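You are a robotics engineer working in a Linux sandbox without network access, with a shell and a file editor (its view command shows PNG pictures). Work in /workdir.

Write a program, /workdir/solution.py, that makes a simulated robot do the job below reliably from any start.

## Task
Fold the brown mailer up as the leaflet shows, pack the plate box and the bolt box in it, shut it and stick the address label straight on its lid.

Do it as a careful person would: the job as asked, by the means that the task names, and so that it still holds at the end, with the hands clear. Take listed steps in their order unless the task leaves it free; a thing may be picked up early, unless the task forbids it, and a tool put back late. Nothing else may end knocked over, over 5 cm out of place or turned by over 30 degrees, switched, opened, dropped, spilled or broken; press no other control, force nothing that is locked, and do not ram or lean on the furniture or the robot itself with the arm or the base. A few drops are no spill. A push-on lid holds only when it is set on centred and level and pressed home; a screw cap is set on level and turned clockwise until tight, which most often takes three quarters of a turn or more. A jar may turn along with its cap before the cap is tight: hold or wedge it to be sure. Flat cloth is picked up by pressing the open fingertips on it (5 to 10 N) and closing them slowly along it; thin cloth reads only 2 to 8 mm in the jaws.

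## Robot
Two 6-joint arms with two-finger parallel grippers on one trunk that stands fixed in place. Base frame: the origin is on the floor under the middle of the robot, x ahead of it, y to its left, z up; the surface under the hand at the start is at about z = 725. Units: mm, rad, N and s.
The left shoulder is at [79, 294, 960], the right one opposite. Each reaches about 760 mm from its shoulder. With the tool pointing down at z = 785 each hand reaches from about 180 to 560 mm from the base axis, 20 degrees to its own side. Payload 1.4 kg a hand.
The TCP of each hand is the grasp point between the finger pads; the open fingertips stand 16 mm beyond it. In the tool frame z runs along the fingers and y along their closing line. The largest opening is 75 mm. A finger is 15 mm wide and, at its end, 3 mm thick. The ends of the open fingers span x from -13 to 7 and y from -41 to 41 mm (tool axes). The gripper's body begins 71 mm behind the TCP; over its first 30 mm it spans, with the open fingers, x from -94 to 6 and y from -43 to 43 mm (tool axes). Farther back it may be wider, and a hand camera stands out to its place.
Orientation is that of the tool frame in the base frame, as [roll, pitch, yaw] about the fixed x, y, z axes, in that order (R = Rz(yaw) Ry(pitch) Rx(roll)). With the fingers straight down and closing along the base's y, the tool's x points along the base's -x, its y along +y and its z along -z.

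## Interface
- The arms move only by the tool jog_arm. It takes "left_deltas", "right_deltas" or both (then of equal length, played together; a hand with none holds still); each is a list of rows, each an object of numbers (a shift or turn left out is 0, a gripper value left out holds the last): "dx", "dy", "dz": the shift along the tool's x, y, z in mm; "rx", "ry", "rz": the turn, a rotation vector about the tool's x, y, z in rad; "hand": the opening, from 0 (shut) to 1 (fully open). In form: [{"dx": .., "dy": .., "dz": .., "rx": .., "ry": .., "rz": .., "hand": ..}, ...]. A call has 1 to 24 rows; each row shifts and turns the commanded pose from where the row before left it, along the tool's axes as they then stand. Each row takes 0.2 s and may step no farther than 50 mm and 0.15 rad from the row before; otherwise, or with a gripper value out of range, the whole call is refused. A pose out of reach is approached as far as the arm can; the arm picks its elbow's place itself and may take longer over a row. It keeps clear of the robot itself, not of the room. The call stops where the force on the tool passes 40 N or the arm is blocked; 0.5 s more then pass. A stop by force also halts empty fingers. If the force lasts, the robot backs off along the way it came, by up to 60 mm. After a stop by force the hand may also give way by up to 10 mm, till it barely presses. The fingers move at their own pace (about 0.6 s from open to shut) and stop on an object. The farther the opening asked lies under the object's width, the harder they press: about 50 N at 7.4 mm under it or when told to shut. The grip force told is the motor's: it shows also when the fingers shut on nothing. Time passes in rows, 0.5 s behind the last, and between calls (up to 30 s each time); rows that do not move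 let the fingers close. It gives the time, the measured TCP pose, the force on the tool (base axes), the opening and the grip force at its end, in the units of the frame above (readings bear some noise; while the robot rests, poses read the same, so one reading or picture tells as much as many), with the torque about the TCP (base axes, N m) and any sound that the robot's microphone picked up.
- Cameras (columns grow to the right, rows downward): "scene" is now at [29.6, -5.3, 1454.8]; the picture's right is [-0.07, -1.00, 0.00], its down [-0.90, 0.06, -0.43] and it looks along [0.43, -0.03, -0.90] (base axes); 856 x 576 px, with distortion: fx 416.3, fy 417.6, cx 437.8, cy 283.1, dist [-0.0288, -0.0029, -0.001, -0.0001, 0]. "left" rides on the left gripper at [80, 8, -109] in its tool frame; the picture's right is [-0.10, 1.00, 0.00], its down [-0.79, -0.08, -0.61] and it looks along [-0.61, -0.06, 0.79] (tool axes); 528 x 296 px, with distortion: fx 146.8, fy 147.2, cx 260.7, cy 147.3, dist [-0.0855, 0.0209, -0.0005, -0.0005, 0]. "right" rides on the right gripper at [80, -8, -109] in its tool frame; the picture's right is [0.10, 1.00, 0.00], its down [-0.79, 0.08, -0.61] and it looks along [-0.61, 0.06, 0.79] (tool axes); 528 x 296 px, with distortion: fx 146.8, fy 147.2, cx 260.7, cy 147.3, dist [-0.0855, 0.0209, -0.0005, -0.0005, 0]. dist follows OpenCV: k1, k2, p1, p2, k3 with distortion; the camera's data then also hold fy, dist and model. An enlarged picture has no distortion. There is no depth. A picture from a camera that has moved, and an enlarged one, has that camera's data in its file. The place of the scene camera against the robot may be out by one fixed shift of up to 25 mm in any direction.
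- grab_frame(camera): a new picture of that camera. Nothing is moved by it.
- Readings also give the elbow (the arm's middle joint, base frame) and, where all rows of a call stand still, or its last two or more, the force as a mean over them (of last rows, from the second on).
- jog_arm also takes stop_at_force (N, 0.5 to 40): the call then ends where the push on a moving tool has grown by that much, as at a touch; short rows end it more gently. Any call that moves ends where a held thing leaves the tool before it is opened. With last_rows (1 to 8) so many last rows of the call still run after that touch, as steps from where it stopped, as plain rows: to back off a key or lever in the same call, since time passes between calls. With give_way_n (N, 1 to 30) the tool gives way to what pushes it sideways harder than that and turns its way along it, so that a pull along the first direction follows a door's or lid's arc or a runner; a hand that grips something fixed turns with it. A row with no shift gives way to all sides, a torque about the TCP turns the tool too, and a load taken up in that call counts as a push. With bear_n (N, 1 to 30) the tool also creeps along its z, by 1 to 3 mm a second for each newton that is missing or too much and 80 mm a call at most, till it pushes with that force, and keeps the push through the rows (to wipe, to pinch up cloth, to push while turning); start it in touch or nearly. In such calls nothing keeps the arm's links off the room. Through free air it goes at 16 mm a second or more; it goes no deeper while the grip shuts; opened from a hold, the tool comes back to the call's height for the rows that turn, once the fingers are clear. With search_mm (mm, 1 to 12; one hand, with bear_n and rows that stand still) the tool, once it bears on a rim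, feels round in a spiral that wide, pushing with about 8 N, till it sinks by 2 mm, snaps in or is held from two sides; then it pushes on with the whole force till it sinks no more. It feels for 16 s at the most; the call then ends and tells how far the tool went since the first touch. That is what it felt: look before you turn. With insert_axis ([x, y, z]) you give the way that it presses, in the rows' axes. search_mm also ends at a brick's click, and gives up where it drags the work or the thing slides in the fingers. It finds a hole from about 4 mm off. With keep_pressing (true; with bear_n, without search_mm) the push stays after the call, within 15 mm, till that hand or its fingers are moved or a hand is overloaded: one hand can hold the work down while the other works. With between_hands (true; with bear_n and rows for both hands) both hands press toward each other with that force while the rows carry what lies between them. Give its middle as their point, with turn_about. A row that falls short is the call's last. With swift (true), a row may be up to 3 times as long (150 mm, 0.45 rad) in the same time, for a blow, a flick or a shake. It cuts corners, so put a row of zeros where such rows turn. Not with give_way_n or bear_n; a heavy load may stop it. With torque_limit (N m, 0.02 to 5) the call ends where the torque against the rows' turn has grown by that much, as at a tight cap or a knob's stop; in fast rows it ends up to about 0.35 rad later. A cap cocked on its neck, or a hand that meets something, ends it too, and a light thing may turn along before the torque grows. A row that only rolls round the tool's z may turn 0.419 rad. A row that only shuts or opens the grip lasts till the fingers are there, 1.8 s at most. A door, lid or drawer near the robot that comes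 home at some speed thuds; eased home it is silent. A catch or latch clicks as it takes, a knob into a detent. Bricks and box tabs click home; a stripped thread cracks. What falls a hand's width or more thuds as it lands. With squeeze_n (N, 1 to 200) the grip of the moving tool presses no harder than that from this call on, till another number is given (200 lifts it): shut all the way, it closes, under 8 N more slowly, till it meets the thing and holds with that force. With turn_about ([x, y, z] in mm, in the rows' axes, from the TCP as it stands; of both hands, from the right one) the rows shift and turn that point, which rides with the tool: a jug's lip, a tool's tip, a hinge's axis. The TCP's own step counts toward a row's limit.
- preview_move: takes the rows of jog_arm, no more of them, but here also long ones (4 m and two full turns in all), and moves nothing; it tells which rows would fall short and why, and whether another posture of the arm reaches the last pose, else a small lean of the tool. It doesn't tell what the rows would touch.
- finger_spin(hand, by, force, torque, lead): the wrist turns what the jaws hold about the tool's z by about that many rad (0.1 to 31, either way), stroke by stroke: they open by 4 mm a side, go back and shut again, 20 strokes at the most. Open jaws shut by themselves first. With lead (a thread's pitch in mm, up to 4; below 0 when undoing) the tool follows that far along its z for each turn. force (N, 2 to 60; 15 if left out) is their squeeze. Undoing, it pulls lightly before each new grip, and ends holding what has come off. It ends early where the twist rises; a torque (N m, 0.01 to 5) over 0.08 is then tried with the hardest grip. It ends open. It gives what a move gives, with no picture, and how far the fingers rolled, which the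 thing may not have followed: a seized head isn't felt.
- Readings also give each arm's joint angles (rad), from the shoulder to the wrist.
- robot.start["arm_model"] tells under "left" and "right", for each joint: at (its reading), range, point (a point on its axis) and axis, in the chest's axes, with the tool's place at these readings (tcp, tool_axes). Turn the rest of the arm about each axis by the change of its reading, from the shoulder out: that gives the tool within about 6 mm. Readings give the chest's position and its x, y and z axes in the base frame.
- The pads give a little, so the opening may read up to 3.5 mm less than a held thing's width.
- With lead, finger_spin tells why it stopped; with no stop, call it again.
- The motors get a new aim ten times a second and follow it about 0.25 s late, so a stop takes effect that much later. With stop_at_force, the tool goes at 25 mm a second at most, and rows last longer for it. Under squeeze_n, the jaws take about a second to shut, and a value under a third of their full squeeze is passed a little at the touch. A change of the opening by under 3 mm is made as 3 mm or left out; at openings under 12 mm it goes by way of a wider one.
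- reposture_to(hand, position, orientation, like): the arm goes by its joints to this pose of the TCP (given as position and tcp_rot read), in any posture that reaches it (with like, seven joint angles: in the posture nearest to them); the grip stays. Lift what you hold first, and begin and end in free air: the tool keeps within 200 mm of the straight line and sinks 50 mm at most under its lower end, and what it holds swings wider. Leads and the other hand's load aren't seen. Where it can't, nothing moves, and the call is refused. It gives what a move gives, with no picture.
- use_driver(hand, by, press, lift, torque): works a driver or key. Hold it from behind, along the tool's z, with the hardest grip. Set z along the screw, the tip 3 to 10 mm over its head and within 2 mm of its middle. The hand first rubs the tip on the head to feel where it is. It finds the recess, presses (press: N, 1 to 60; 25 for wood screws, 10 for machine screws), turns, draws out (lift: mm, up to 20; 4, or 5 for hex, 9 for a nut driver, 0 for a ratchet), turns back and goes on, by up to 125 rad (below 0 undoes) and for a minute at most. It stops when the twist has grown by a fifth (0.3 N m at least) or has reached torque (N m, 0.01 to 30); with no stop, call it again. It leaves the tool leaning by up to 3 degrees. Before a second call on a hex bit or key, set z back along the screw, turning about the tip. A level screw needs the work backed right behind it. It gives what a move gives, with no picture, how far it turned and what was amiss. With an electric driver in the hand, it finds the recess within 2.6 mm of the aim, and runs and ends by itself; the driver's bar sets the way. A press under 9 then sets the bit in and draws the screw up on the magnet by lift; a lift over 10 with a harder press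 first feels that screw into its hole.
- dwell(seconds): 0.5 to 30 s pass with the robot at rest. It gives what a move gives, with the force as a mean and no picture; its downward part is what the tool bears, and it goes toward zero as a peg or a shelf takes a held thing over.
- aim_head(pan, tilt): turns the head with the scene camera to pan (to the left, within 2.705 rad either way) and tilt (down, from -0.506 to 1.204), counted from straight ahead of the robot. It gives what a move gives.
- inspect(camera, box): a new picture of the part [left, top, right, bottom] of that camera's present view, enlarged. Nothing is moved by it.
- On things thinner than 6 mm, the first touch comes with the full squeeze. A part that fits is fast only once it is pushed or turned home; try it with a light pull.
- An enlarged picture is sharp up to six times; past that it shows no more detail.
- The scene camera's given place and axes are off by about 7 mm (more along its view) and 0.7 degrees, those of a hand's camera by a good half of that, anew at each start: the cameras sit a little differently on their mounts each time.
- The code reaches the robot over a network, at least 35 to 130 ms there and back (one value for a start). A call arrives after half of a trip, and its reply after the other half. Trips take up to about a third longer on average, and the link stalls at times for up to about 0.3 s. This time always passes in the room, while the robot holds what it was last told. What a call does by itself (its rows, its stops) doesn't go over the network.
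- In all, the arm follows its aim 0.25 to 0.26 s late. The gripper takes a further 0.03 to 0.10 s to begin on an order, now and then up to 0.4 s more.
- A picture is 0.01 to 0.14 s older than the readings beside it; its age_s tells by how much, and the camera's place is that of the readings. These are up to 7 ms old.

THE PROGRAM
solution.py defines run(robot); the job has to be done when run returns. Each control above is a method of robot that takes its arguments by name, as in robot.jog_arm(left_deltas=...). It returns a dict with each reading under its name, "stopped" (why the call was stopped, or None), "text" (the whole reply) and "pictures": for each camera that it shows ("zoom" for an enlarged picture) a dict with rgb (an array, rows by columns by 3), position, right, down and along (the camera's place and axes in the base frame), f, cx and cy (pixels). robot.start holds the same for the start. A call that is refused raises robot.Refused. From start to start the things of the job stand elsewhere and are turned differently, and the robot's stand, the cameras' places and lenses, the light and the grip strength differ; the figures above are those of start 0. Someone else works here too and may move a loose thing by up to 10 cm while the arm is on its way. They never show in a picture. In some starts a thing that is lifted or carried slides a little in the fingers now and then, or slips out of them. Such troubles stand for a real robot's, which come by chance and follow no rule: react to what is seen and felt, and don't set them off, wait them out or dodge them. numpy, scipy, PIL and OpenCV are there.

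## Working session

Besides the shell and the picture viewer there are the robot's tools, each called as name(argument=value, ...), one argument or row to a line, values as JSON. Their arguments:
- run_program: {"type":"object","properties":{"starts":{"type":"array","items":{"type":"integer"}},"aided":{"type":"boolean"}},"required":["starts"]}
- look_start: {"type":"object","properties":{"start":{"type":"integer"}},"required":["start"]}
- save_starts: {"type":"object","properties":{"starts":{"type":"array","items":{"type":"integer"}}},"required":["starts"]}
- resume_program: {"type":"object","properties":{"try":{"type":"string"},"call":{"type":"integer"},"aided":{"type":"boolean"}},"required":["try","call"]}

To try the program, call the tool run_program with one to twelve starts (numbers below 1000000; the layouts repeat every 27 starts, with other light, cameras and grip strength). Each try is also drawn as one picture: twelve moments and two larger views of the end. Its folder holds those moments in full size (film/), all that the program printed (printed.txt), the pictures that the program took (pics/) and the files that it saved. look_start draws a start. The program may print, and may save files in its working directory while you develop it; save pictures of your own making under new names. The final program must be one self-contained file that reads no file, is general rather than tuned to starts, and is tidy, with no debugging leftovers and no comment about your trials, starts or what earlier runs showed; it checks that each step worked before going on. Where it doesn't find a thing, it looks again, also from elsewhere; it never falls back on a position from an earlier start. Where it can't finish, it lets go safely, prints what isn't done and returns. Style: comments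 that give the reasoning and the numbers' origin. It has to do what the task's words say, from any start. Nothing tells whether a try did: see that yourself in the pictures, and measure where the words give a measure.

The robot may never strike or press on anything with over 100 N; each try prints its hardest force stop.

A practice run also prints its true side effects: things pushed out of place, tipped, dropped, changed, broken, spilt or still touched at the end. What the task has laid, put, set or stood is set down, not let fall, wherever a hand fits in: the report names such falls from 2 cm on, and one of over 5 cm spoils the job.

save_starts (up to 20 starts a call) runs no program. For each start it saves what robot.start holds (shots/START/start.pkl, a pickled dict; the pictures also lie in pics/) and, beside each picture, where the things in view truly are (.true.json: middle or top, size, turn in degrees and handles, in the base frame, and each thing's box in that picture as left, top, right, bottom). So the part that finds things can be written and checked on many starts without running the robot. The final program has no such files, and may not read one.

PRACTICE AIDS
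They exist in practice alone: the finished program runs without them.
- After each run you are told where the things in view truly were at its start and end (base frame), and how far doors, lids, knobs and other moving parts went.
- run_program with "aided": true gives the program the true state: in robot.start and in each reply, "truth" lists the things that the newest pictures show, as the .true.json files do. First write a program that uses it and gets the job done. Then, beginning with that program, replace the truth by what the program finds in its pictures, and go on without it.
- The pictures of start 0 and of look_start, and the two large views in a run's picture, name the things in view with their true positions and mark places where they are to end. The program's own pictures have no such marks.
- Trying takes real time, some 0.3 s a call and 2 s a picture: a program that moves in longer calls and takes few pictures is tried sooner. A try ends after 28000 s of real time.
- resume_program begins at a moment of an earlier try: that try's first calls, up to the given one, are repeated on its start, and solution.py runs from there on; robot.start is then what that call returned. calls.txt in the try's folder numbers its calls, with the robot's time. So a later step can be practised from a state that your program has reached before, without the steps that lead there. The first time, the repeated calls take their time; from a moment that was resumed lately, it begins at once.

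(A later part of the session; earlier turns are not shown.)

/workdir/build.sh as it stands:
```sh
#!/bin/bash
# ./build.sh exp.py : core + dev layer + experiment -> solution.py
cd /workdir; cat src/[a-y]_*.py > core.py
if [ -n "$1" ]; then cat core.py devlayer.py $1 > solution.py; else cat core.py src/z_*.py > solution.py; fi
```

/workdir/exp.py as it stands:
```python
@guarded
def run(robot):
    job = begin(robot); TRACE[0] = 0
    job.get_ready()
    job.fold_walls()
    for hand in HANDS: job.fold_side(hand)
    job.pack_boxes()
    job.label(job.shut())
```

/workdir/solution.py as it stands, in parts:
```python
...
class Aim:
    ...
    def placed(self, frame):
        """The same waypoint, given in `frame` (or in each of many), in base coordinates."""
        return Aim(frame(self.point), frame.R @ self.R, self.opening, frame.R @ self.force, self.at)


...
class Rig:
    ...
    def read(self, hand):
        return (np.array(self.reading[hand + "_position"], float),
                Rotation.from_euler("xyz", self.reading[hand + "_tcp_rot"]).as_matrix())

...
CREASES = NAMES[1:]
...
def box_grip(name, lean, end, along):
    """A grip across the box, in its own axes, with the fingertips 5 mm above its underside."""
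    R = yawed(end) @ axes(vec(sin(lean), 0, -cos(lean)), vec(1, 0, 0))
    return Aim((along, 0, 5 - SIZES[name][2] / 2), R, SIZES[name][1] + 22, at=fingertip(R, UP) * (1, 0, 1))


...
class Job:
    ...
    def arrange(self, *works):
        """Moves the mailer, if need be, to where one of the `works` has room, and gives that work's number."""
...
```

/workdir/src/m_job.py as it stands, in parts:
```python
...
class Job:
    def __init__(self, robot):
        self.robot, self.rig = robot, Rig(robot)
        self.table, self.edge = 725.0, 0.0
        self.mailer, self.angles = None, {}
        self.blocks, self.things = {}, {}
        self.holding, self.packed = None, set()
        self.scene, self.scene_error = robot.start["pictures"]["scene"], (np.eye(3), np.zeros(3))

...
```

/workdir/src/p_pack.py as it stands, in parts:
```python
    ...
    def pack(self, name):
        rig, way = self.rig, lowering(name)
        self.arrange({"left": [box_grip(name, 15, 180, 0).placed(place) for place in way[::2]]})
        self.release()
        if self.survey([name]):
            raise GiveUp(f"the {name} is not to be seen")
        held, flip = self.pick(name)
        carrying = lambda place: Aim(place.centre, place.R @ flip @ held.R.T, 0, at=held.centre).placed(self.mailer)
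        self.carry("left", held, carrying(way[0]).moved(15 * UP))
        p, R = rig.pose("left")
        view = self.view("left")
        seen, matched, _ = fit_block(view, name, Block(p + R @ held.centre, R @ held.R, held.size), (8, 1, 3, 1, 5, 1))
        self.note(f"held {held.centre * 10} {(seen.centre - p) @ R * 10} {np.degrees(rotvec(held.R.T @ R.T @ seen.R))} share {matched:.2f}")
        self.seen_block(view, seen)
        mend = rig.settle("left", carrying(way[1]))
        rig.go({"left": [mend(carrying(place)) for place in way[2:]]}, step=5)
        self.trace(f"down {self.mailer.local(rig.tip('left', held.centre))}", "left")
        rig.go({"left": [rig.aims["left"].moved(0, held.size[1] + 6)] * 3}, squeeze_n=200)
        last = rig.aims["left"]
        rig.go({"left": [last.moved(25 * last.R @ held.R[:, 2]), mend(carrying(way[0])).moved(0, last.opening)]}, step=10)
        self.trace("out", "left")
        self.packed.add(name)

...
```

```bash
cd /workdir; cat devlayer.py dry.py; cat L
```

```text
# ================= development layer =================
import os, sys, json, pickle, time
sys.path.insert(0, '/workdir')
import dev
from dev import log
np.set_printoptions(precision=0, suppress=True, linewidth=200)
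Job.dry = 'DRY' in os.environ
TRUTH = {}
SHORT = {'front wall': 'front', 'back wall': 'back', 'outer wall': 'outer', 'wall top': 'top', 'inner wall': 'inner', 'lid wing': 'wing', 'tuck flap': 'tuck'}
def pname(n):
    n = n.replace('brown mailer ', '')
    for a, b in SHORT.items(): n = n.replace(a, b)
    return n
def sname(n): return pname(n).replace('left ', 'L').replace('right ', 'R').replace('front ear', 'fe').replace('back ear', 'be')
class Counted:
    def __init__(s, robot): s._r = robot; s.n = 0; s.start = robot.start; s.Refused = robot.Refused; s.take(robot.start)
    def take(s, r):
        for t in r.get('truth') or []: TRUTH[t['name']] = t
        if r.get('truth'): LAST[0] = r['truth']
        if 'zoom' in (r.get('pictures') or {}): PICS[0] = r['pictures']['zoom']
    def __getattr__(s, k):
        f = getattr(s._r, k)
        def g(*a, **kw):
            r = f(*a, **kw); s.n += 1; s.take(r); return r
        return g
VERB = [0]
_jog = Rig.jog
def jog(s, **kw):
    _jog(s, **kw); r = s.reading
    extra = [l for l in r['text'].split('\n') if l and not l.startswith(('left_', 'right_', 'chest', 'time', 'head', 'left joints', 'right joints'))]
    if extra: log(f"{r['time_s']:.0f}s", *[e[:200] for e in extra])
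Rig.jog = jog
_go = Rig.go
def go(s, paths, **kw):
    ln = sys._getframe(1); ln = ln.f_back if ln.f_code.co_name in ('play', 'touch', 'press') else ln
    where = f"{ln.f_code.co_name}:{ln.f_lineno}"
    if Job.dry:
        for h, path in paths.items():
            path = path if isinstance(path, list) else [path]
            m = s.margin(h, *stack(path)).min()
            cm = [s.arms[h].command(a) for a in path]
            mc = s.margin(h, np.array([c[0] for c in cm]), np.array([c[1] for c in cm])).min()
            g = min(gap(arm_balls(s.arms[h], *c, a.opening or 0), arm_balls(s.arms[OTHER[h]], *s.commanded[OTHER[h]], s.opening(OTHER[h]))) for a, c in zip(path, cm)) if h == list(paths)[0] else 99
            if min(m, mc) < 0.08 or g < 15: log('WARN', where, h, f'margin {m:.2f} cmd {mc:.2f} gap {g:.0f}')
    if Job.dry and JOB.mailer is not None and ln.f_code.co_name != 'travel':
        for h, path in paths.items():
            if h == JOB.holding: continue
            path = path if isinstance(path, list) else [path]
            for a in path:
                c, r = s.balls(h, a, a.opening if a.opening is not None else s.opening(h)); far = np.linalg.norm(c - a.point, axis=1) > 50
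                for n, cloud in JOB.things.items():
                    d = (cKDTree(cloud).query(c)[0] - r).min()
                    if d < 10: log('NEAR', where, h, n, f'{d:.0f}', JOB.mailer.local(a.point))
                for n in PANELS:
                    d = (cKDTree(JOB.mailer(card_points(JOB.angles, [n]))).query(c[far])[0] - r[far]).min()
                    if d < 6: log('NEAR', where, h, n, f'{d:.0f}', JOB.mailer.local(a.point))
    _go(s, paths, **kw)
    if VERB[0]:
        log(f"{s.reading['time_s']:.0f}s {where}", *[f"{h[0]} e{JOB.mailer.R.T @ (s.tip(h, s.aims[h].at) - s.aims[h].point)} F{JOB.mailer.R.T @ s.force(h)} w{s.opening(h):.0f}" + (f" lag{s.commanded[h][0] - s.read(h)[0]}{np.degrees(rotvec(s.commanded[h][1] @ s.read(h)[1].T))} q{np.degrees(s.reading[h + '_joint angles'])}" if VERB[0] > 1 else '') for h in paths if h != JOB.holding])
Rig.go = go
def note(s, *t): log('  ', *t)
Job.note = note
STRIP = []; DEC = [0]; ONLY = ['']
def addstrip(rgb, tag):
    im = cv2.resize(np.ascontiguousarray(rgb[:, :, ::-1]), (480, 323), interpolation=cv2.INTER_AREA)
    im = (255 * (im / 255.) ** 0.7).astype('uint8'); cv2.putText(im, f'{len(STRIP)} {tag}', (5, 22), 0, 0.7, (0, 255, 255), 2); STRIP.append(im)
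    k = (len(STRIP) - 1) // 12 * 12; L = STRIP[k:]; L = L + [im * 0] * (-len(L) % 4)
    cv2.imwrite(f'strip{k // 12}.jpg', np.vstack([np.hstack(L[i:i + 4]) for i in range(0, len(L), 4)]))
def snap(s, tag='', at=(0, 0, 50), half=120, cam='scene', box=None):
    if s.dry: return
    if cam == 'scene':
        if not hasattr(s, '_scene'): s._scene = s.robot.grab_frame(camera='scene')['pictures']['scene']
        u, v = dev.project(s._scene, s.mailer(*at))[0]; hv = half * 576 / 856
        u = np.clip(u, half, 856 - half); v = np.clip(v, hv, 575 - hv); box = [u - half, v - hv, u + half, v + hv]
    r = s.robot.inspect(camera=cam, box=[int(b) for b in box]) if box is not None else s.robot.grab_frame(camera=cam)
    addstrip(r['pictures']['zoom' if box is not None else cam]['rgb'], tag); tr = r.get('truth') or []
    log(f"SNAP {len(STRIP) - 1} {s.rig.reading['time_s']:.0f}s {tag}:", *sorted(f"{sname(t['name'])}={t['now']:.{DEC[0]}f}" for t in tr if 'now' in t and abs(t['now']) > 1.5 and re.search(ONLY[0], t['name'])),
        *[f"| {t['centre']} yaw {t['yaw']:.0f} tilt {t['tilt']}" for t in tr if t['name'] == 'brown mailer'],
        *[f"| {t['name'][:5]} {Frame(TRUTH['brown mailer']['centre'], TRUTH['brown mailer']['yaw']).local(t['centre'])} {wrap(2 * (t['yaw'] - TRUTH['brown mailer']['yaw'])) / 2:.1f} t{t.get('tilt')}" for t in tr if t['name'] in WATCH])
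WATCH = []
Job.snap = snap
def block(centre, yaw, size):
    g = np.meshgrid(*[np.linspace(-a / 2, a / 2, int(a / 12) + 2) for a in size])
    return Frame(centre, yaw)(np.stack(g, -1).reshape(-1, 3))
def true_look(s, fresh=True):
    if s.dry and s.mailer is not None: return
    if fresh and not s.dry: s.robot.grab_frame(camera='scene')
    t = TRUTH['brown mailer']; s.mailer = Frame([*t['centre'][:2], 725.], t['yaw'])
    for k in ('plate box', 'bolt box'):
        if k in TRUTH: t = TRUTH[k]; s.things[k] = block(t['centre'], t['yaw'], t['size'])
    if 'address label' in TRUTH and 'feeder' not in s.things:
        t = TRUTH['address label']; f = Frame([*t['centre'][:2], 762], t['yaw'])
        s.things['feeder'] = np.vstack([block(f(0, 46, 0), f.yaw, (120, 118, 75)), block(f(0, 0, 38), f.yaw, (90, 75, 1))])
    for n, t in TRUTH.items():
        if 'now' in t: s.angles[pname(n)] = t['now']
def shift(job, hand, spot, goal, n=8):
    a = job.mailer
    job.slide(hand, spot, [Frame(a.origin + (goal.origin - a.origin) * t, a.yaw + wrap(goal.yaw - a.yaw) * t) for t in np.linspace(0, 1, n)[1:]])
def begin(robot, state=None):
    global JOB
    robot = Counted(robot); robot.start = dict(robot.start)
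    if 'arm_model' not in robot.start: robot.start['arm_model'] = pickle.load(open('/workdir/shots/0/start.pkl', 'rb'))['arm_model']
    if 'scene' not in robot.start.get('pictures', {}) or 'left' not in robot.start['pictures']: robot.start['pictures'] = pickle.load(open('/workdir/shots/0/start.pkl', 'rb'))['pictures']
    JOB = job = Job(robot); job.base_calls = 0; job.gauge = None
    if state:
        d = pickle.load(open(state, 'rb'))
        job.rig.commanded = d['cmd']; job.rig.aims = {h: Aim(*a) for h, a in d['aims'].items()}; job.mailer = Frame(*d['mailer']); job.angles = d['angles']; job.things = d['things']; job.blocks = {k: Block(*v) for k, v in d.get('blocks', {}).items()}; job.base_calls = d['n']; job.holding = d.get('holding'); job.edge = d.get('edge', 0); job.packed = d.get('packed', set())
        for h, e in d.get('errors', {}).items(): job.rig.arms[h].errors = e
        job.scene_error = d.get('scene_error', job.scene_error); job.scene = d.get('scene', job.scene); job.rig.mounts = d.get('mounts', job.rig.mounts); job.gauge = d.get('gauge')
        for k, v in d['truth'].items(): TRUTH.setdefault(k, v)
        if Job.dry: robot._r.set(d['cmd'], d['open'])
    return job
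def mark(job, name, quiet=False):
    n = job.base_calls + job.robot.n
    pickle.dump(dict(cmd=job.rig.commanded, aims={h: (a.point, a.R, a.opening, a.force, a.at) for h, a in job.rig.aims.items()}, mailer=(job.mailer.origin, job.mailer.yaw),
                     angles=job.angles, things=job.things, blocks={k: (b.centre, b.R, b.size) for k, b in job.blocks.items()}, n=n, holding=job.holding, edge=job.edge, packed=job.packed, errors={h: job.rig.arms[h].errors for h in HANDS}, scene_error=job.scene_error, scene=job.scene, mounts=job.rig.mounts, gauge=job.gauge, truth=TRUTH, open={h: job.rig.opening(h) for h in HANDS}), open(f'{name}.pkl', 'wb'))
    open('marks.txt', 'a').write(f'{name} {n}\n')
def overlay(job, view, card, tag=''):
    im = np.ascontiguousarray(view.rgb.astype('uint8')); k = 960 / im.shape[1]; im = cv2.resize(im, None, fx=k, fy=k, interpolation=cv2.INTER_CUBIC)
    keep, points, pixels, normals, on = card.rim(view)
    for p, o in zip(pixels, on): cv2.circle(im, tuple(np.round(((p + .5) * k - .5) * 8).astype(int)), 12, (0, 0, 255) if o else (255, 0, 0), -1, cv2.LINE_AA, 3)
    addstrip(im, tag)
LOOKS = [0]
def shown(job, view, card, doubts):
    T = {pname(t['name']): t['now'] for t in LAST[0] if 'now' in t}
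    if SHOW[0] > 1 or (SHOW[0] and doubts): overlay(job, view, card, job.what)
    log('      true/seen', *[f"{sname(n)}={T[n]:.0f}/{card.angles[n]:.0f}{'!' if abs(T[n] - card.angles[n]) > 9 else ''}" for n in sorted(T) if abs(T[n] - job.told.get(n, 0)) > 2.5 or abs(T[n] - card.angles[n]) > 9],
        *[f"| err {card.frame.origin[:2] - t['centre'][:2]} {wrap(card.frame.yaw - t['yaw']):.1f}" for t in LAST[0] if t['name'] == 'brown mailer'])
    job.told = {**job.told, **T}; LOOKS[0] += 1
    pickle.dump(dict(png=cv2.imencode('.png', PICS[0]['rgb'])[1], pic={k: v for k, v in PICS[0].items() if k != 'rgb'}, balls=view.balls, error=job.scene_error, mailer=(job.mailer.origin, job.mailer.yaw),
                     prior=job.angles, doubts=doubts, truth=T, what=job.what, place=[(t['centre'], t['yaw']) for t in LAST[0] if t['name'] == 'brown mailer']), open(f'look{LOOKS[0]:02d}.pkl', 'wb'))
Job.told = {}; Job.what = ''; PICS = [None]
def begun(job, what, count):
    job.what = re.sub('^the | is not| does not', '', what)[:22]
    log(f"== {job.rig.reading['time_s']:.0f}s {job.what}{' RETRY' * bool(count)}")
    if not count and not job.dry: mark(job, re.sub(' ', '_', job.what), quiet=True)
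Job.begun = begun
SHOW = [1]; LAST = [[]]
Job.shown = shown
_look = Job.look
Job.look = lambda s, *a, **k: 1.0 if s.dry else _look(s, *a, **k)
def true_things(job):
    m, a = job.mailer, dict(job.angles); job.mailer = None; true_look(job, False)
    if m is not None: job.mailer, job.angles = m, a
def tr(job, tag, hand='left', cam=True):
    r = job.rig.reading
    tag = f"{tag} w{r[hand + '_gripper_width']:.0f} F{job.mailer.R.T @ job.rig.force(hand)}"
    if cam: job.snap(tag, cam=hand, box=[170, 90, 360, 218])
    else: job.snap(tag)

TRACE = [1]
Job.trace = lambda job, tag, hand: tr(job, tag, hand, TRACE[0] == 2) if TRACE[0] else None
if Job.dry:
    _pose = Rig.pose
    Rig.pose = lambda s, h: (s.aims[h].tcp, s.aims[h].R) if hasattr(s, 'aims') else _pose(s, h)
def home(job): job.park()
def guarded(f):
    def run(robot):
        if Job.dry: return f(robot)
        t0 = time.time()
        try: f(robot)
        except Exception as e:
            import traceback
            log('CRASH', repr(e)[:200], *[f'{t.name}:{t.lineno}' for t in traceback.extract_tb(e.__traceback__)][1:])
            try: JOB.snap('crash')
            except Exception: pass
        log(f'END real {time.time() - t0:.0f}s cpu {time.process_time():.0f}s sim {JOB.rig.reading["time_s"]:.0f}s calls {JOB.robot.n}')
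    return run

def seen_block(job, view, block):
    if not SHOW[0] or job.dry: return
    im = np.ascontiguousarray(view.rgb.astype('uint8')); k = 960 / im.shape[1]; im = cv2.resize(im, None, fx=k, fy=k, interpolation=cv2.INTER_CUBIC)
    for p in block.rim(view)[1]: cv2.circle(im, tuple(np.round(((p + .5) * k - .5) * 8).astype(int)), 12, (255, 0, 0), -1, cv2.LINE_AA, 3)
    addstrip(im, 'block')
Job.seen_block = seen_block
if Job.dry:
    fit_block = lambda view, name, block, *a: (block, 1.0, 1.0)
    def dry_survey(job, names):
        for n in names:
            t = TRUTH['address label' if n == 'label' else n]; job.remember(n, Block(t['centre'], yawed(t['yaw']), SIZES[n]))
        return []
    Job.survey = dry_survey
    def dry_find(job):
        t = TRUTH['brown mailer']; job.park(); job.mailer = Frame([*t['centre'][:2], 725.], t['yaw']); return 1.0
    Job.find_mailer = dry_find
    Job.calibrate = lambda job: None
    _edge = locate_edge
    def locate_leaflet(view, z):
        e = _edge(view, z); f = TRUTH['address label']['centre']; y1 = np.clip(f[1] + 250, -150, 50)
        P = np.array([(e + 440, y, z + h) for y in np.arange(y1 - 420, y1, 10) for h in (0, 40, 80)] + [(x, y1, z + h) for x in np.arange(e + 440, 900, 10) for h in (0, 40, 80)])
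        return P[cKDTree(JOB.mailer(card_points({}))).query(P)[0] > 25]
import sys,glob,runpy,os,time
sys.path.insert(0,'/workdir')
from dev import *
class Fake:
    class Refused(Exception): pass
    def __init__(s,n):
        s.start=pickle.load(open(f'/workdir/shots/{n}/start.pkl','rb'))
        T={t['name']:t for f in glob.glob(f'/workdir/shots/{n}/pics/*.true.json') for t in json.load(open(f))['things']}
        s.start['truth']=list(T.values()); s.r=dict(s.start); s.r.pop('truth')
        s.c={h:pose(s.r,h) for h in('left','right')}; s.n=0; s.r['text']=''; s.rows=0
    def set(s,c,w):
        s.c=dict(c)
        for h in w: s.r[h+'_gripper_width']=w[h]
    def jog_arm(s,**kw):
        s.n+=1
        for h in s.c:
            for i,w in enumerate(kw.get(h+'_deltas',[])):
                p,R=s.c[h]; d=A([w.get(a,0) for a in('dx','dy','dz')]); v=A([w.get(a,0) for a in('rx','ry','rz')])
                assert np.linalg.norm(d)<=50 and np.linalg.norm(v)<=.15
                s.c[h]=p+R@d,R@rot(v); s.r['time_s']+=.2
                if 'hand' in w: s.r[h+'_gripper_width']=75*w['hand']
            p=s.c[h][0].copy(); s.r[h+'_position']=list(p); s.r[h+'_tcp_rot']=list(Ro.from_matrix(s.c[h][1]).as_euler('xyz'))
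        s.r['time_s']+=.6
        return dict(s.r)
    def grab_frame(s,camera): return dict(pictures=s.start['pictures'])
    def inspect(s,camera,box): return dict(s.r,pictures={'zoom':s.start['pictures'][camera]})
    def dwell(s,seconds): s.r['time_s']+=seconds; return dict(s.r)
    def aim_head(s,**k): return dict(s.r)
os.makedirs('/workdir/tmp/dry',exist_ok=True); os.chdir('/workdir/tmp/dry'); os.system('rm -f *'); os.environ['DRY']='1'
f=Fake(int(sys.argv[1])); t=time.time()
try: runpy.run_path('/workdir/solution.py')['run'](f); print('dry ok',f.n,'calls',round(f.r['time_s']),'s; cpu',round(time.time()-t,1))
finally:
    import re
    pat=sys.argv[2] if len(sys.argv)>2 else 'WARN|holder|attempt [0-9][0-9]'; near={}
    for l in open('log.txt'):
        if not re.search(pat,l): continue
        m=re.match(r'NEAR (\w+):(\d+) (\w+) (.*?) (-?\d+) \[',l)
        if m: k=(m[1],m[3],m[4]); near[k]=min(near.get(k,(99,0)),(int(m[5]),int(m[2])))
        else: print(l.rstrip()[:170])
    for k,v in near.items(): print('NEAR',*k,*v)
#!/bin/bash
W=${W:-170} /workdir/last.sh 400 | grep -v '^ *travel' | sed 's/, 72[0-9].0. yaw//; s/ tilt 0//; s/\. / /g; s/  */ /g; s/; the commanded pose is now the measured one//' | tail -${1:-60}
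```

```bash
cd /workdir; python3 - <<'E'
s=open('dry.py').read()
s=s.replace("        s.r['time_s']+=.6\n","        s.r['time_s']+=.6\n        if kw.get('squeeze_n')==20: s.r['left_gripper_width']=47\n")
s=s.replace("os.makedirs('/workdir/tmp/dry',exist_ok=True); os.chdir('/workdir/tmp/dry')","D='/workdir/tmp/dry'+sys.argv[1]; os.makedirs(D,exist_ok=True); os.chdir(D)")
s=s.replace("runpy.run_path('/workdir/solution.py')","runpy.run_path(os.environ.get('SOL','/workdir/solution.py'))")
open('dry.py','w').write(s)
E
./build.sh exp.py; time python3 dry.py 10 '==|WARN|arrange|slide|route|grip|pusher cost [0-9]{3}|attempt [0-9]{3}|NEAR.*(box|feeder|leaflet)' 2>&1 | tail -50
```

```text
   arranged [415.  20.] -90 worth [21.]
== 382s left back ear folded i
== 426s left front ear folded
   pusher cost 118 166/26/-36 140/39/-40 120/39/-35 100/39/-33 100/39/-33 100/39/-33 80/39/-34 60/39/-38 60/39/-38 60/39/-38 40/39/-42 40/39/-42 40/39/-42 20/39/-46 20/39
== 478s left side wall locked
   arranged [415.  20.] -90 worth [20.]
== 552s right back ear folded
   pusher cost 201 164/52/-70 180/52/-54 164/52/-70 164/52/-87 164/52/-87 147/52/-103 147/52/-117 131/52/-133 131/52/-133 131/52/-133 131/52/-133 131/52/-145 131/52/-145 
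== 594s right front ear folded
   pusher cost 142 138/26/-19 120/39/-13 120/39/-13 120/39/-13 120/39/-35 120/39/-60 120/39/-85 120/39/-107 120/39/-107 120/39/-107 140/39/-106 140/39/-122 160/39/-118 16
== 640s right side wall locked
== 706s plate box packed
   arranged [415.  20.] -90 worth [26.]
   grip plate box (0, 0, 0, 180) [25. 17. 36.]
== 740s bolt box packed
   arrange from [415.  20.] -90 worth [-54.] to [370.  80.] -90 worth 26
   route cost 16 space 60
   arranged [370.  80.] -90 worth [26.]
   grip bolt box (-30, 0, 20, 180) [27. 23. 11.]
== 791s left wing folded in
   arranged [370.  80.] -90 worth [26.]
== 814s right wing folded in
NEAR pick left plate box -4 1876
NEAR pick left bolt box 0 1876
Traceback (most recent call last):
  File "/workdir/dry.py", line 32, in <module>
    try: runpy.run_path(os.environ.get('SOL','/workdir/solution.py'))['run'](f); print('dry ok',f.n,'calls',round(f.r['time_s']),'s; cpu',round(time.time()-t,1))
         ~~~~~~~~~~~~~~~~~~~~~~~~~~~~~~~~~~~~~~~~~~~~~~~~~~~~~~~~~~~~~~~~~~~^^^
  File "/workdir/solution.py", line 2326, in run
    if Job.dry: return f(robot)
                       ~^^^^^^^
  File "/workdir/solution.py", line 2366, in run
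    job.label(job.shut())
              ~~~~~~~~^^
  File "/workdir/solution.py", line 2151, in shut
    self.ensure(f"the {wing} is not folded in", lambda: 78 <= self.bent(wing) <= 110, lambda: self.fold_wing(hand), sweep(wing, -20, 120))
    ~~~~~~~~~~~^^^^^^^^^^^^^^^^^^^^^^^^^^^^^^^^^^^^^^^^^^^^^^^^^^^^^^^^^^^^^^^^^^^^^^^^^^^^^^^^^^^^^^^^^^^^^^^^^^^^^^^^^^^^^^^^^^^^^^^^^^^
  File "/workdir/solution.py", line 2078, in ensure
    step()
    ~~~~^^
  File "/workdir/solution.py", line 2151, in <lambda>
    self.ensure(f"the {wing} is not folded in", lambda: 78 <= self.bent(wing) <= 110, lambda: self.fold_wing(hand), sweep(wing, -20, 120))
                                                                                              ~~~~~~~~~~~~~~^^^^^^
  File "/workdir/solution.py", line 1933, in fold_wing
    self.arrange(WingFold(hand, self.angles).work)
                 ~~~~~~~~^^^^^^^^^^^^^^^^^^^
  File "/workdir/solution.py", line 1139, in __init__
    self.hand, self.over, self.first = hand, over, angles[f"{hand} wing"]
                                                   ~~~~~~^^^^^^^^^^^^^^^^
KeyError: 'right wing'
real	0m26.889s
user	0m26.654s
sys	0m0.448s
```

```bash
cd /workdir; python3 - <<'E'
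import re
def sub(f,a,b,n=1):
    s=open(f).read(); assert a in s,(f,a); open(f,'w').write(s.replace(a,b) if n==0 else s.replace(a,b,n))
sub('src/m_job.py',"self.mailer, self.angles = None, {}","self.mailer, self.angles = None, dict.fromkeys(CREASES, 0.0)")
sub('src/p_pack.py','''self.arrange({"left": [box_grip(name, 15, 180, 0).placed(place) for place in way[::2]]})''',
 '''self.arrange(*[{"left": [box_grip(name, lean, end, 0).placed(place) for place in way[::2]]} for lean in (-20, 0, 20) for end in (0, 180)])''')
E
cat > sub.py <<'E'
def sub(f,a,b,n=1):
    f='/workdir/src/'+f if '/' not in f and not f.startswith(('dev','dry','exp')) else f
    s=open(f).read(); assert a in s,(f,a[:60]); assert n==0 or s.count(a)==1,('multi',f,a[:60]); open(f,'w').write(s.replace(a,b))
E
cat > dryall.sh <<'E'
#!/bin/bash
cd /workdir; cp solution.py tmp/sol_dry.py; mkdir -p tmp/dryout; rm -f tmp/dryout/*
export SOL=/workdir/tmp/sol_dry.py OMP_NUM_THREADS=1 OPENBLAS_NUM_THREADS=1
seq 0 26 | xargs -P ${P:-2} -I{} sh -c "nice python3 dry.py {} '==|WARN|arrange|slide|route|grip|pusher cost|attempt [0-9]{3}|NEAR.*(box|feeder|leaflet)|holder' > tmp/dryout/{}.txt 2>&1"
echo done > tmp/dryout/done
E
chmod +x dryall.sh; ./build.sh exp.py; time python3 dry.py 10 '==|WARN|arrange|slide|route|grip|attempt [0-9]{3}|NEAR.*(box|feeder|leaflet)' 2>&1 | tail -32
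```

```text
== 233s lid come off the table
   arranged [415.  20.] -90 worth [22.]
== 287s back wall stand
   arranged [415.  20.] -90 worth [21.]
   arranged [415.  20.] -90 worth [21.]
== 382s left back ear folded i
== 426s left front ear folded
== 478s left side wall locked
   arranged [415.  20.] -90 worth [20.]
== 552s right back ear folded
== 594s right front ear folded
== 640s right side wall locked
== 706s plate box packed
   arranged [415.  20.] -90 worth [-121.   26.  -53.   26.  -10.   26.]
   grip plate box (0, 0, 0, 180) [25. 17. 36.]
== 740s bolt box packed
   arranged [415.  20.] -90 worth [-104.   26.  -67.   26.  -42. -152.]
   grip bolt box (-30, 0, 20, 180) [27. 26. 11.]
== 769s left wing folded in
   arranged [415.  20.] -90 worth [21.]
== 792s right wing folded in
   arrange from [415.  20.] -90 worth [-23.] to [370. -40.] -90 worth 26
   route cost 16 space 60
   arranged [370. -40.] -90 worth [26.]
   label grips 12:1/15/0 12:1/30/0 11:1/0/0 11:1/45/0 10:-1/15/0 10:-1/30/0
   arrange from [370. -40.] -90 worth [-185. -185. -185. -185. -185.] to [400.  40.] -58 worth 25
   route cost 16 space 60
   arranged [400.  40.] -58 worth [ 15.  22. -39.  25. -76.]
== 851s tuck folded
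== 893s lid shut
NEAR pick left plate box -4 1876
NEAR pick left bolt box 0 1876
real	0m35.196s
user	0m35.074s
sys	0m0.424s
```

```bash
cd /workdir; (P=1 nohup ./dryall.sh > /dev/null 2>&1 &); sleep 2
```

```text
(no output)
```

run_program(
  starts=[10,7],
  aided=true,
)

```text
start 10: the program ran to its end; ended at 216 s after 116 calls; force stops 0; side effects: none; picture: runs/102_start10/film.png
truly, at the start (base frame, mm): brown mailer middle [394.0, 21.0, 726.0], turned -90.0 degrees; plate box middle [336.0, 366.0, 735.0], turned -179.0 degrees; brown mailer inside top [398.0, 21.0, 728.0], turned -90.0 degrees; bolt box middle [536.0, 351.0, 734.0], turned 176.0 degrees; address label middle [570.0, -256.0, 800.0], turned -124.0 degrees; brown mailer left inner wall middle [394.0, 230.0, 726.0], turned to 0.0 degrees (shut 90.0, open 0.0); brown mailer left wall top middle [394.0, 196.0, 726.0], turned to 0.0 degrees (shut 90.0, open 0.0); brown mailer left outer wall middle [394.0, 161.0, 726.0], turned to 0.0 degrees (shut 90.0, open 0.0); brown mailer right front ear middle [302.0, -111.0, 726.0], turned to -0.0 degrees (shut 90.0, open 0.0); brown mailer front wall middle [301.0, 21.0, 726.0], turned to 0.0 degrees (shut 90.0, open 0.0); brown mailer left front ear middle [302.0, 153.0, 726.0], turned to -0.0 degrees (shut 90.0, open 0.0); brown mailer left back ear middle [486.0, 153.0, 726.0], turned to 0.0 degrees (shut 90.0, open 0.0); brown mailer right outer wall middle [394.0, -119.0, 726.0], turned to 0.0 degrees (shut 90.0, open 0.0); brown mailer right wall top middle [393.0, -154.0, 726.0], turned to 0.0 degrees (shut 90.0, open 0.0); brown mailer right inner wall middle [393.0, -188.0, 726.0], turned to 0.0 degrees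 (shut 90.0, open 0.0); brown mailer right back ear middle [485.0, -112.0, 726.0], turned to 0.0 degrees (shut 90.0, open 0.0)
truly, at the end (base frame, mm): brown mailer middle [394.0, 21.0, 726.0], turned -90.0 degrees; plate box middle [336.0, 366.0, 735.0], turned -179.0 degrees; brown mailer inside top [398.0, 21.0, 728.0], turned -90.0 degrees; bolt box middle [536.0, 351.0, 734.0], turned 176.0 degrees; address label middle [570.0, -256.0, 800.0], turned -124.0 degrees; brown mailer left inner wall middle [394.0, 228.0, 735.0], turned to 16.5 degrees (shut 90.0, open 0.0); brown mailer left wall top middle [394.0, 195.0, 727.0], turned to 0.1 degrees (shut 90.0, open 0.0); brown mailer right inner wall middle [393.0, -187.0, 736.0], turned to 17.6 degrees (shut 90.0, open 0.0); brown mailer left front ear middle [302.0, 153.0, 727.0], turned to -0.0 degrees (shut 90.0, open 0.0); brown mailer left outer wall middle [394.0, 161.0, 726.0], turned to 0.0 degrees (shut 90.0, open 0.0); brown mailer right wall top middle [393.0, -154.0, 727.0], turned to 0.1 degrees (shut 90.0, open 0.0); brown mailer right front ear middle [302.0, -112.0, 727.0], turned to 0.0 degrees (shut 90.0, open 0.0); brown mailer right outer wall middle [393.0, -119.0, 726.0], turned to -0.0 degrees (shut 90.0, open 0.0); brown mailer left back ear middle [486.0, 153.0, 727.0], turned to 0.0 degrees (shut 90.0, open 0.0); label feeder middle [608.0, -281.0, 762.0], turned -124.0 degrees; brown mailer right back ear middle [485.0, -112.0, 727.0], turned to 0.0 degrees (shut 90.0, open 0.0)
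truly, parts that move: brown mailer left inner wall turns from 90 (shut) to 0 (open) degrees: 0 at the start, -0.7 to 43.3 on the way, 16.5 at the end; brown mailer left wall top turns from 90 (shut) to 0 (open) degrees: 0 at the start, 0 to 12.4 on the way, 0.1 at the end; brown mailer left outer wall turns from 90 (shut) to 0 (open) degrees: 0 at the start, -0.1 to 0 on the way, 0 at the end; brown mailer right front ear turns from 90 (shut) to 0 (open) degrees: -0 at the start, -0 to -0 on the way, 0 at the end; brown mailer front wall turns from 90 (shut) to 0 (open) degrees: 0 at the start, 0 to 0 on the way, 0 at the end; brown mailer left front ear turns from 90 (shut) to 0 (open) degrees: -0 at the start, -0 to -0 on the way, -0 at the end; brown mailer left back ear turns from 90 (shut) to 0 (open) degrees: 0 at the start, 0 to 0 on the way, 0 at the end; brown mailer right outer wall turns from 90 (shut) to 0 (open) degrees: 0 at the start, -0.1 to 0 on the way, -0 at the end

start 7: the program ran to its end; ended at 134 s after 80 calls; force stops 0; side effects: none; picture: runs/102_start7/film.png
truly, at the start (base frame, mm): brown mailer middle [437.0, 90.0, 726.0], turned -67.0 degrees; plate box middle [495.0, 412.0, 735.0], turned -18.0 degrees; brown mailer inside top [440.0, 91.0, 728.0], turned -67.0 degrees; bolt box middle [454.0, 582.0, 734.0], turned -170.0 degrees; address label middle [572.0, -272.0, 800.0], turned -60.0 degrees; brown mailer front wall middle [351.0, 53.0, 726.0], turned to 0.0 degrees (shut 90.0, open 0.0); brown mailer left inner wall middle [355.0, 282.0, 726.0], turned to 0.0 degrees (shut 90.0, open 0.0); brown mailer right front ear middle [404.0, -68.0, 726.0], turned to -0.0 degrees (shut 90.0, open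 0.0); brown mailer left wall top middle [368.0, 251.0, 726.0], turned to 0.0 degrees (shut 90.0, open 0.0); brown mailer left back ear middle [469.0, 248.0, 726.0], turned to 0.0 degrees (shut 90.0, open 0.0); brown mailer left outer wall middle [382.0, 218.0, 726.0], turned to 0.0 degrees (shut 90.0, open 0.0); brown mailer right outer wall middle [492.0, -39.0, 726.0], turned to 0.0 degrees (shut 90.0, open 0.0); brown mailer left front ear middle [300.0, 175.0, 726.0], turned to -0.0 degrees (shut 90.0, open 0.0); brown mailer right wall top middle [505.0, -71.0, 726.0], turned to 0.0 degrees (shut 90.0, open 0.0); brown mailer left lid wing middle [560.0, 273.0, 726.0], turned to 0.0 degrees (shut 90.0, open 0.0); brown mailer right inner wall middle [519.0, -103.0, 726.0], turned to 0.0 degrees (shut 90.0, open 0.0)
truly, at the end (base frame, mm): brown mailer middle [437.0, 90.0, 727.0], turned -67.0 degrees; plate box middle [495.0, 412.0, 735.0], turned -18.0 degrees; brown mailer inside top [440.0, 91.0, 728.0], turned -67.0 degrees; bolt box middle [454.0, 582.0, 734.0], turned -170.0 degrees; address label middle [572.0, -272.0, 800.0], turned -60.0 degrees; brown mailer left inner wall middle [355.0, 282.0, 727.0], turned to -0.0 degrees (shut 90.0, open 0.0); brown mailer left wall top middle [368.0, 251.0, 727.0], turned to -0.0 degrees (shut 90.0, open 0.0); brown mailer left outer wall middle [382.0, 218.0, 727.0], turned to 0.0 degrees (shut 90.0, open 0.0); brown mailer left back ear middle [469.0, 248.0, 727.0], turned to 0.0 degrees (shut 90.0, open 0.0); brown mailer left front ear middle [300.0, 175.0, 727.0], turned to 0.0 degrees (shut 90.0, open 0.0); brown mailer left lid wing middle [560.0, 273.0, 726.0], turned to 0.0 degrees (shut 90.0,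 open 0.0); label feeder middle [611.0, -249.0, 762.0], turned -60.0 degrees; brown mailer back wall middle [522.0, 126.0, 726.0], turned to 0.0 degrees (shut 90.0, open 0.0); brown mailer front wall middle [351.0, 53.0, 727.0], turned to -0.0 degrees (shut 90.0, open 0.0); brown mailer right front ear middle [404.0, -68.0, 727.0], turned to 0.0 degrees (shut 90.0, open 0.0); brown mailer right inner wall middle [519.0, -103.0, 727.0], turned to -0.0 degrees (shut 90.0, open 0.0)
truly, parts that move: brown mailer front wall turns from 90 (shut) to 0 (open) degrees: 0 at the start, 0 to 0 on the way, -0 at the end; brown mailer left inner wall turns from 90 (shut) to 0 (open) degrees: 0 at the start, 0 to 0 on the way, -0 at the end; brown mailer right front ear turns from 90 (shut) to 0 (open) degrees: -0 at the start, -0 to -0 on the way, 0 at the end; brown mailer left wall top turns from 90 (shut) to 0 (open) degrees: 0 at the start, 0 to 0 on the way, -0 at the end; brown mailer left back ear turns from 90 (shut) to 0 (open) degrees: 0 at the start, 0 to 0 on the way, 0 at the end; brown mailer left outer wall turns from 90 (shut) to 0 (open) degrees: 0 at the start, 0 to 0 on the way, 0 at the end; brown mailer right outer wall turns from 90 (shut) to 0 (open) degrees: 0 at the start, 0 to 0 on the way, 0 at the end; brown mailer left front ear turns from 90 (shut) to 0 (open) degrees: -0 at the start, -0 to -0 on the way, 0 at the end
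```

```bash
cd /workdir; cat last.sh; cat > L <<'E'
#!/bin/bash
# ./L [lines] [run dir]
cd /workdir; d=${2:-$(ls -dt runs/*/ | head -1)}; d=$(ls -d $d runs/$d* 2>/dev/null | head -1)
grep -v '^ *travel' $d/log.txt | sed 's/, 72[0-9].0. yaw//; s/ tilt 0//; s/\. / /g; s/  */ /g; s/; the commanded pose is now the measured one//' | grep -vE "${X:-^\$}" | cut -c1-${W:-200} | tail -${1:-60}
E
./L 40 102_start10; echo; ./L 40 102_start7; ls -la --time-style=full-iso runs/102_start*/log.txt
```

```text
#!/bin/bash
d=$(ls -dt /workdir/runs/*/ | head -1); echo $d; cut -c1-${W:-260} $d/log.txt | tail -${1:-100}; for f in $d/strip*.jpg; do [ -f $f ] && cp $f /workdir/tmp/; done; true
 find 0.90 [387 33 725.] -90
 survey plate box [338 388 735.] 1.2 share 0.84
 survey bolt box [545 374 735.] -3.9 share 1.00
 survey label [ 585 -248 800.] -123.5 share 1.00
 calibrated [ 1 -2 3 36 26 1 51 18 -33 16 -3 -17 1 -3 0 5 -1 5 -14 -1 2 -56 12 26 56 42 -33 -3 -4 -2 11 -66 2.] misses [18 14 15 12 40 19 35 21 6 11 15 10 12 14 17 7.] scene 0.92 [ 1 -7 -13.]
 look share 0.92 moved [-0 0.] -0.0
 true/seen | err [-6 6.] 0.4
 survey plate box [327 372 735.] 1.2 share 1.00
 survey bolt box [527 359 734.] -3.8 share 1.00
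 survey label [ 567 -249 800.] -123.2 share 1.00
== 113s left side come off the
 arranged [388 27.] -90 worth [25.]
 holder right free 127 apart 24 at [55 0 3.] z [ -0 -0 -10.] x [-5 -9 0.]
 look share 0.92 moved [ 0 -0.] 0.0
 true/seen Linner=17/9 | err [-6 6.] 0.4
== 164s right side come off th
 arranged [388 27.] -90 worth [26.]
 holder left free 74 apart 28 at [-65 0 3.] z [ 0 -0 -10.] x [ 5 -9 0.]
 look share 0.92 moved [ 0 -0.] -0.0
 true/seen Rinner=18/9 | err [-6 6.] 0.4
== 212s front wall stand
 arrange from [388 27.] -90 worth [-82 -76.] to [460 20.] -98 worth 26
 route cost 12 space 45
CRASH TypeError("can't multiply sequence by non-int of type 'numpy.bool'") run:2363 fold_walls:2116 ensure:2078 fold_front:1642 arrange:1508 slide:1546 <genexpr>:1547
SNAP 2 212s crash: Linner=16 Rinner=18 | [394.0, 21.0 -90
END real 207s cpu 13s sim 212s calls 116

 find 0.85 [424 109 725.] -66
 survey plate box [498 446 735.] -17.7 share 0.86
 survey label [ 585 -259 800.] -59.3 share 1.00
 survey bolt box [452 622 735.] 10.1 share 1.00
 calibrated [ -4 -1 6 22 1 -31 2 8 3 -26 11 -39 -2 -1 -0 5 0 6 19 26 -16 -9 61 1 46 -0 -22 -1 4 -0 14 -154 -6.] misses [13 8 24 26 20 14 22 21 7 21 17 14 18 18 21 6.] scene 0.93 [ -7 -8 -22.]
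 look share 0.92 moved [0 0.] 0.0
 true/seen | err [-11 4.] 0.2
 survey plate box [483 417 735.] -18.1 share 1.00
 survey bolt box [442 586 734.] 9.8 share 1.00
 survey label [ 562 -269 800.] -59.9 share 1.00
== 129s left side come off the
 arrange from [426 94.] -67 worth [-12.] to [445 100.] -74 worth 26
 route cost 4 space 60
CRASH TypeError("can't multiply sequence by non-int of type 'numpy.bool'") run:2363 fold_walls:2114 ensure:2078 <lambda>:2115 start_side:1637 start_flap:1631 arrange:1508 slide:1546 <genexpr>:1547
SNAP 0 129s crash: | [437.0, 90.0 -67
END real 105s cpu 12s sim 129s calls 80
-rw-r--r-- 1 agent agent 2827 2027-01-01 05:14:53.754129974 +0000 runs/102_start10/log.txt
-rw-r--r-- 1 agent agent 2175 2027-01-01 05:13:11.456436822 +0000 runs/102_start7/log.txt
```

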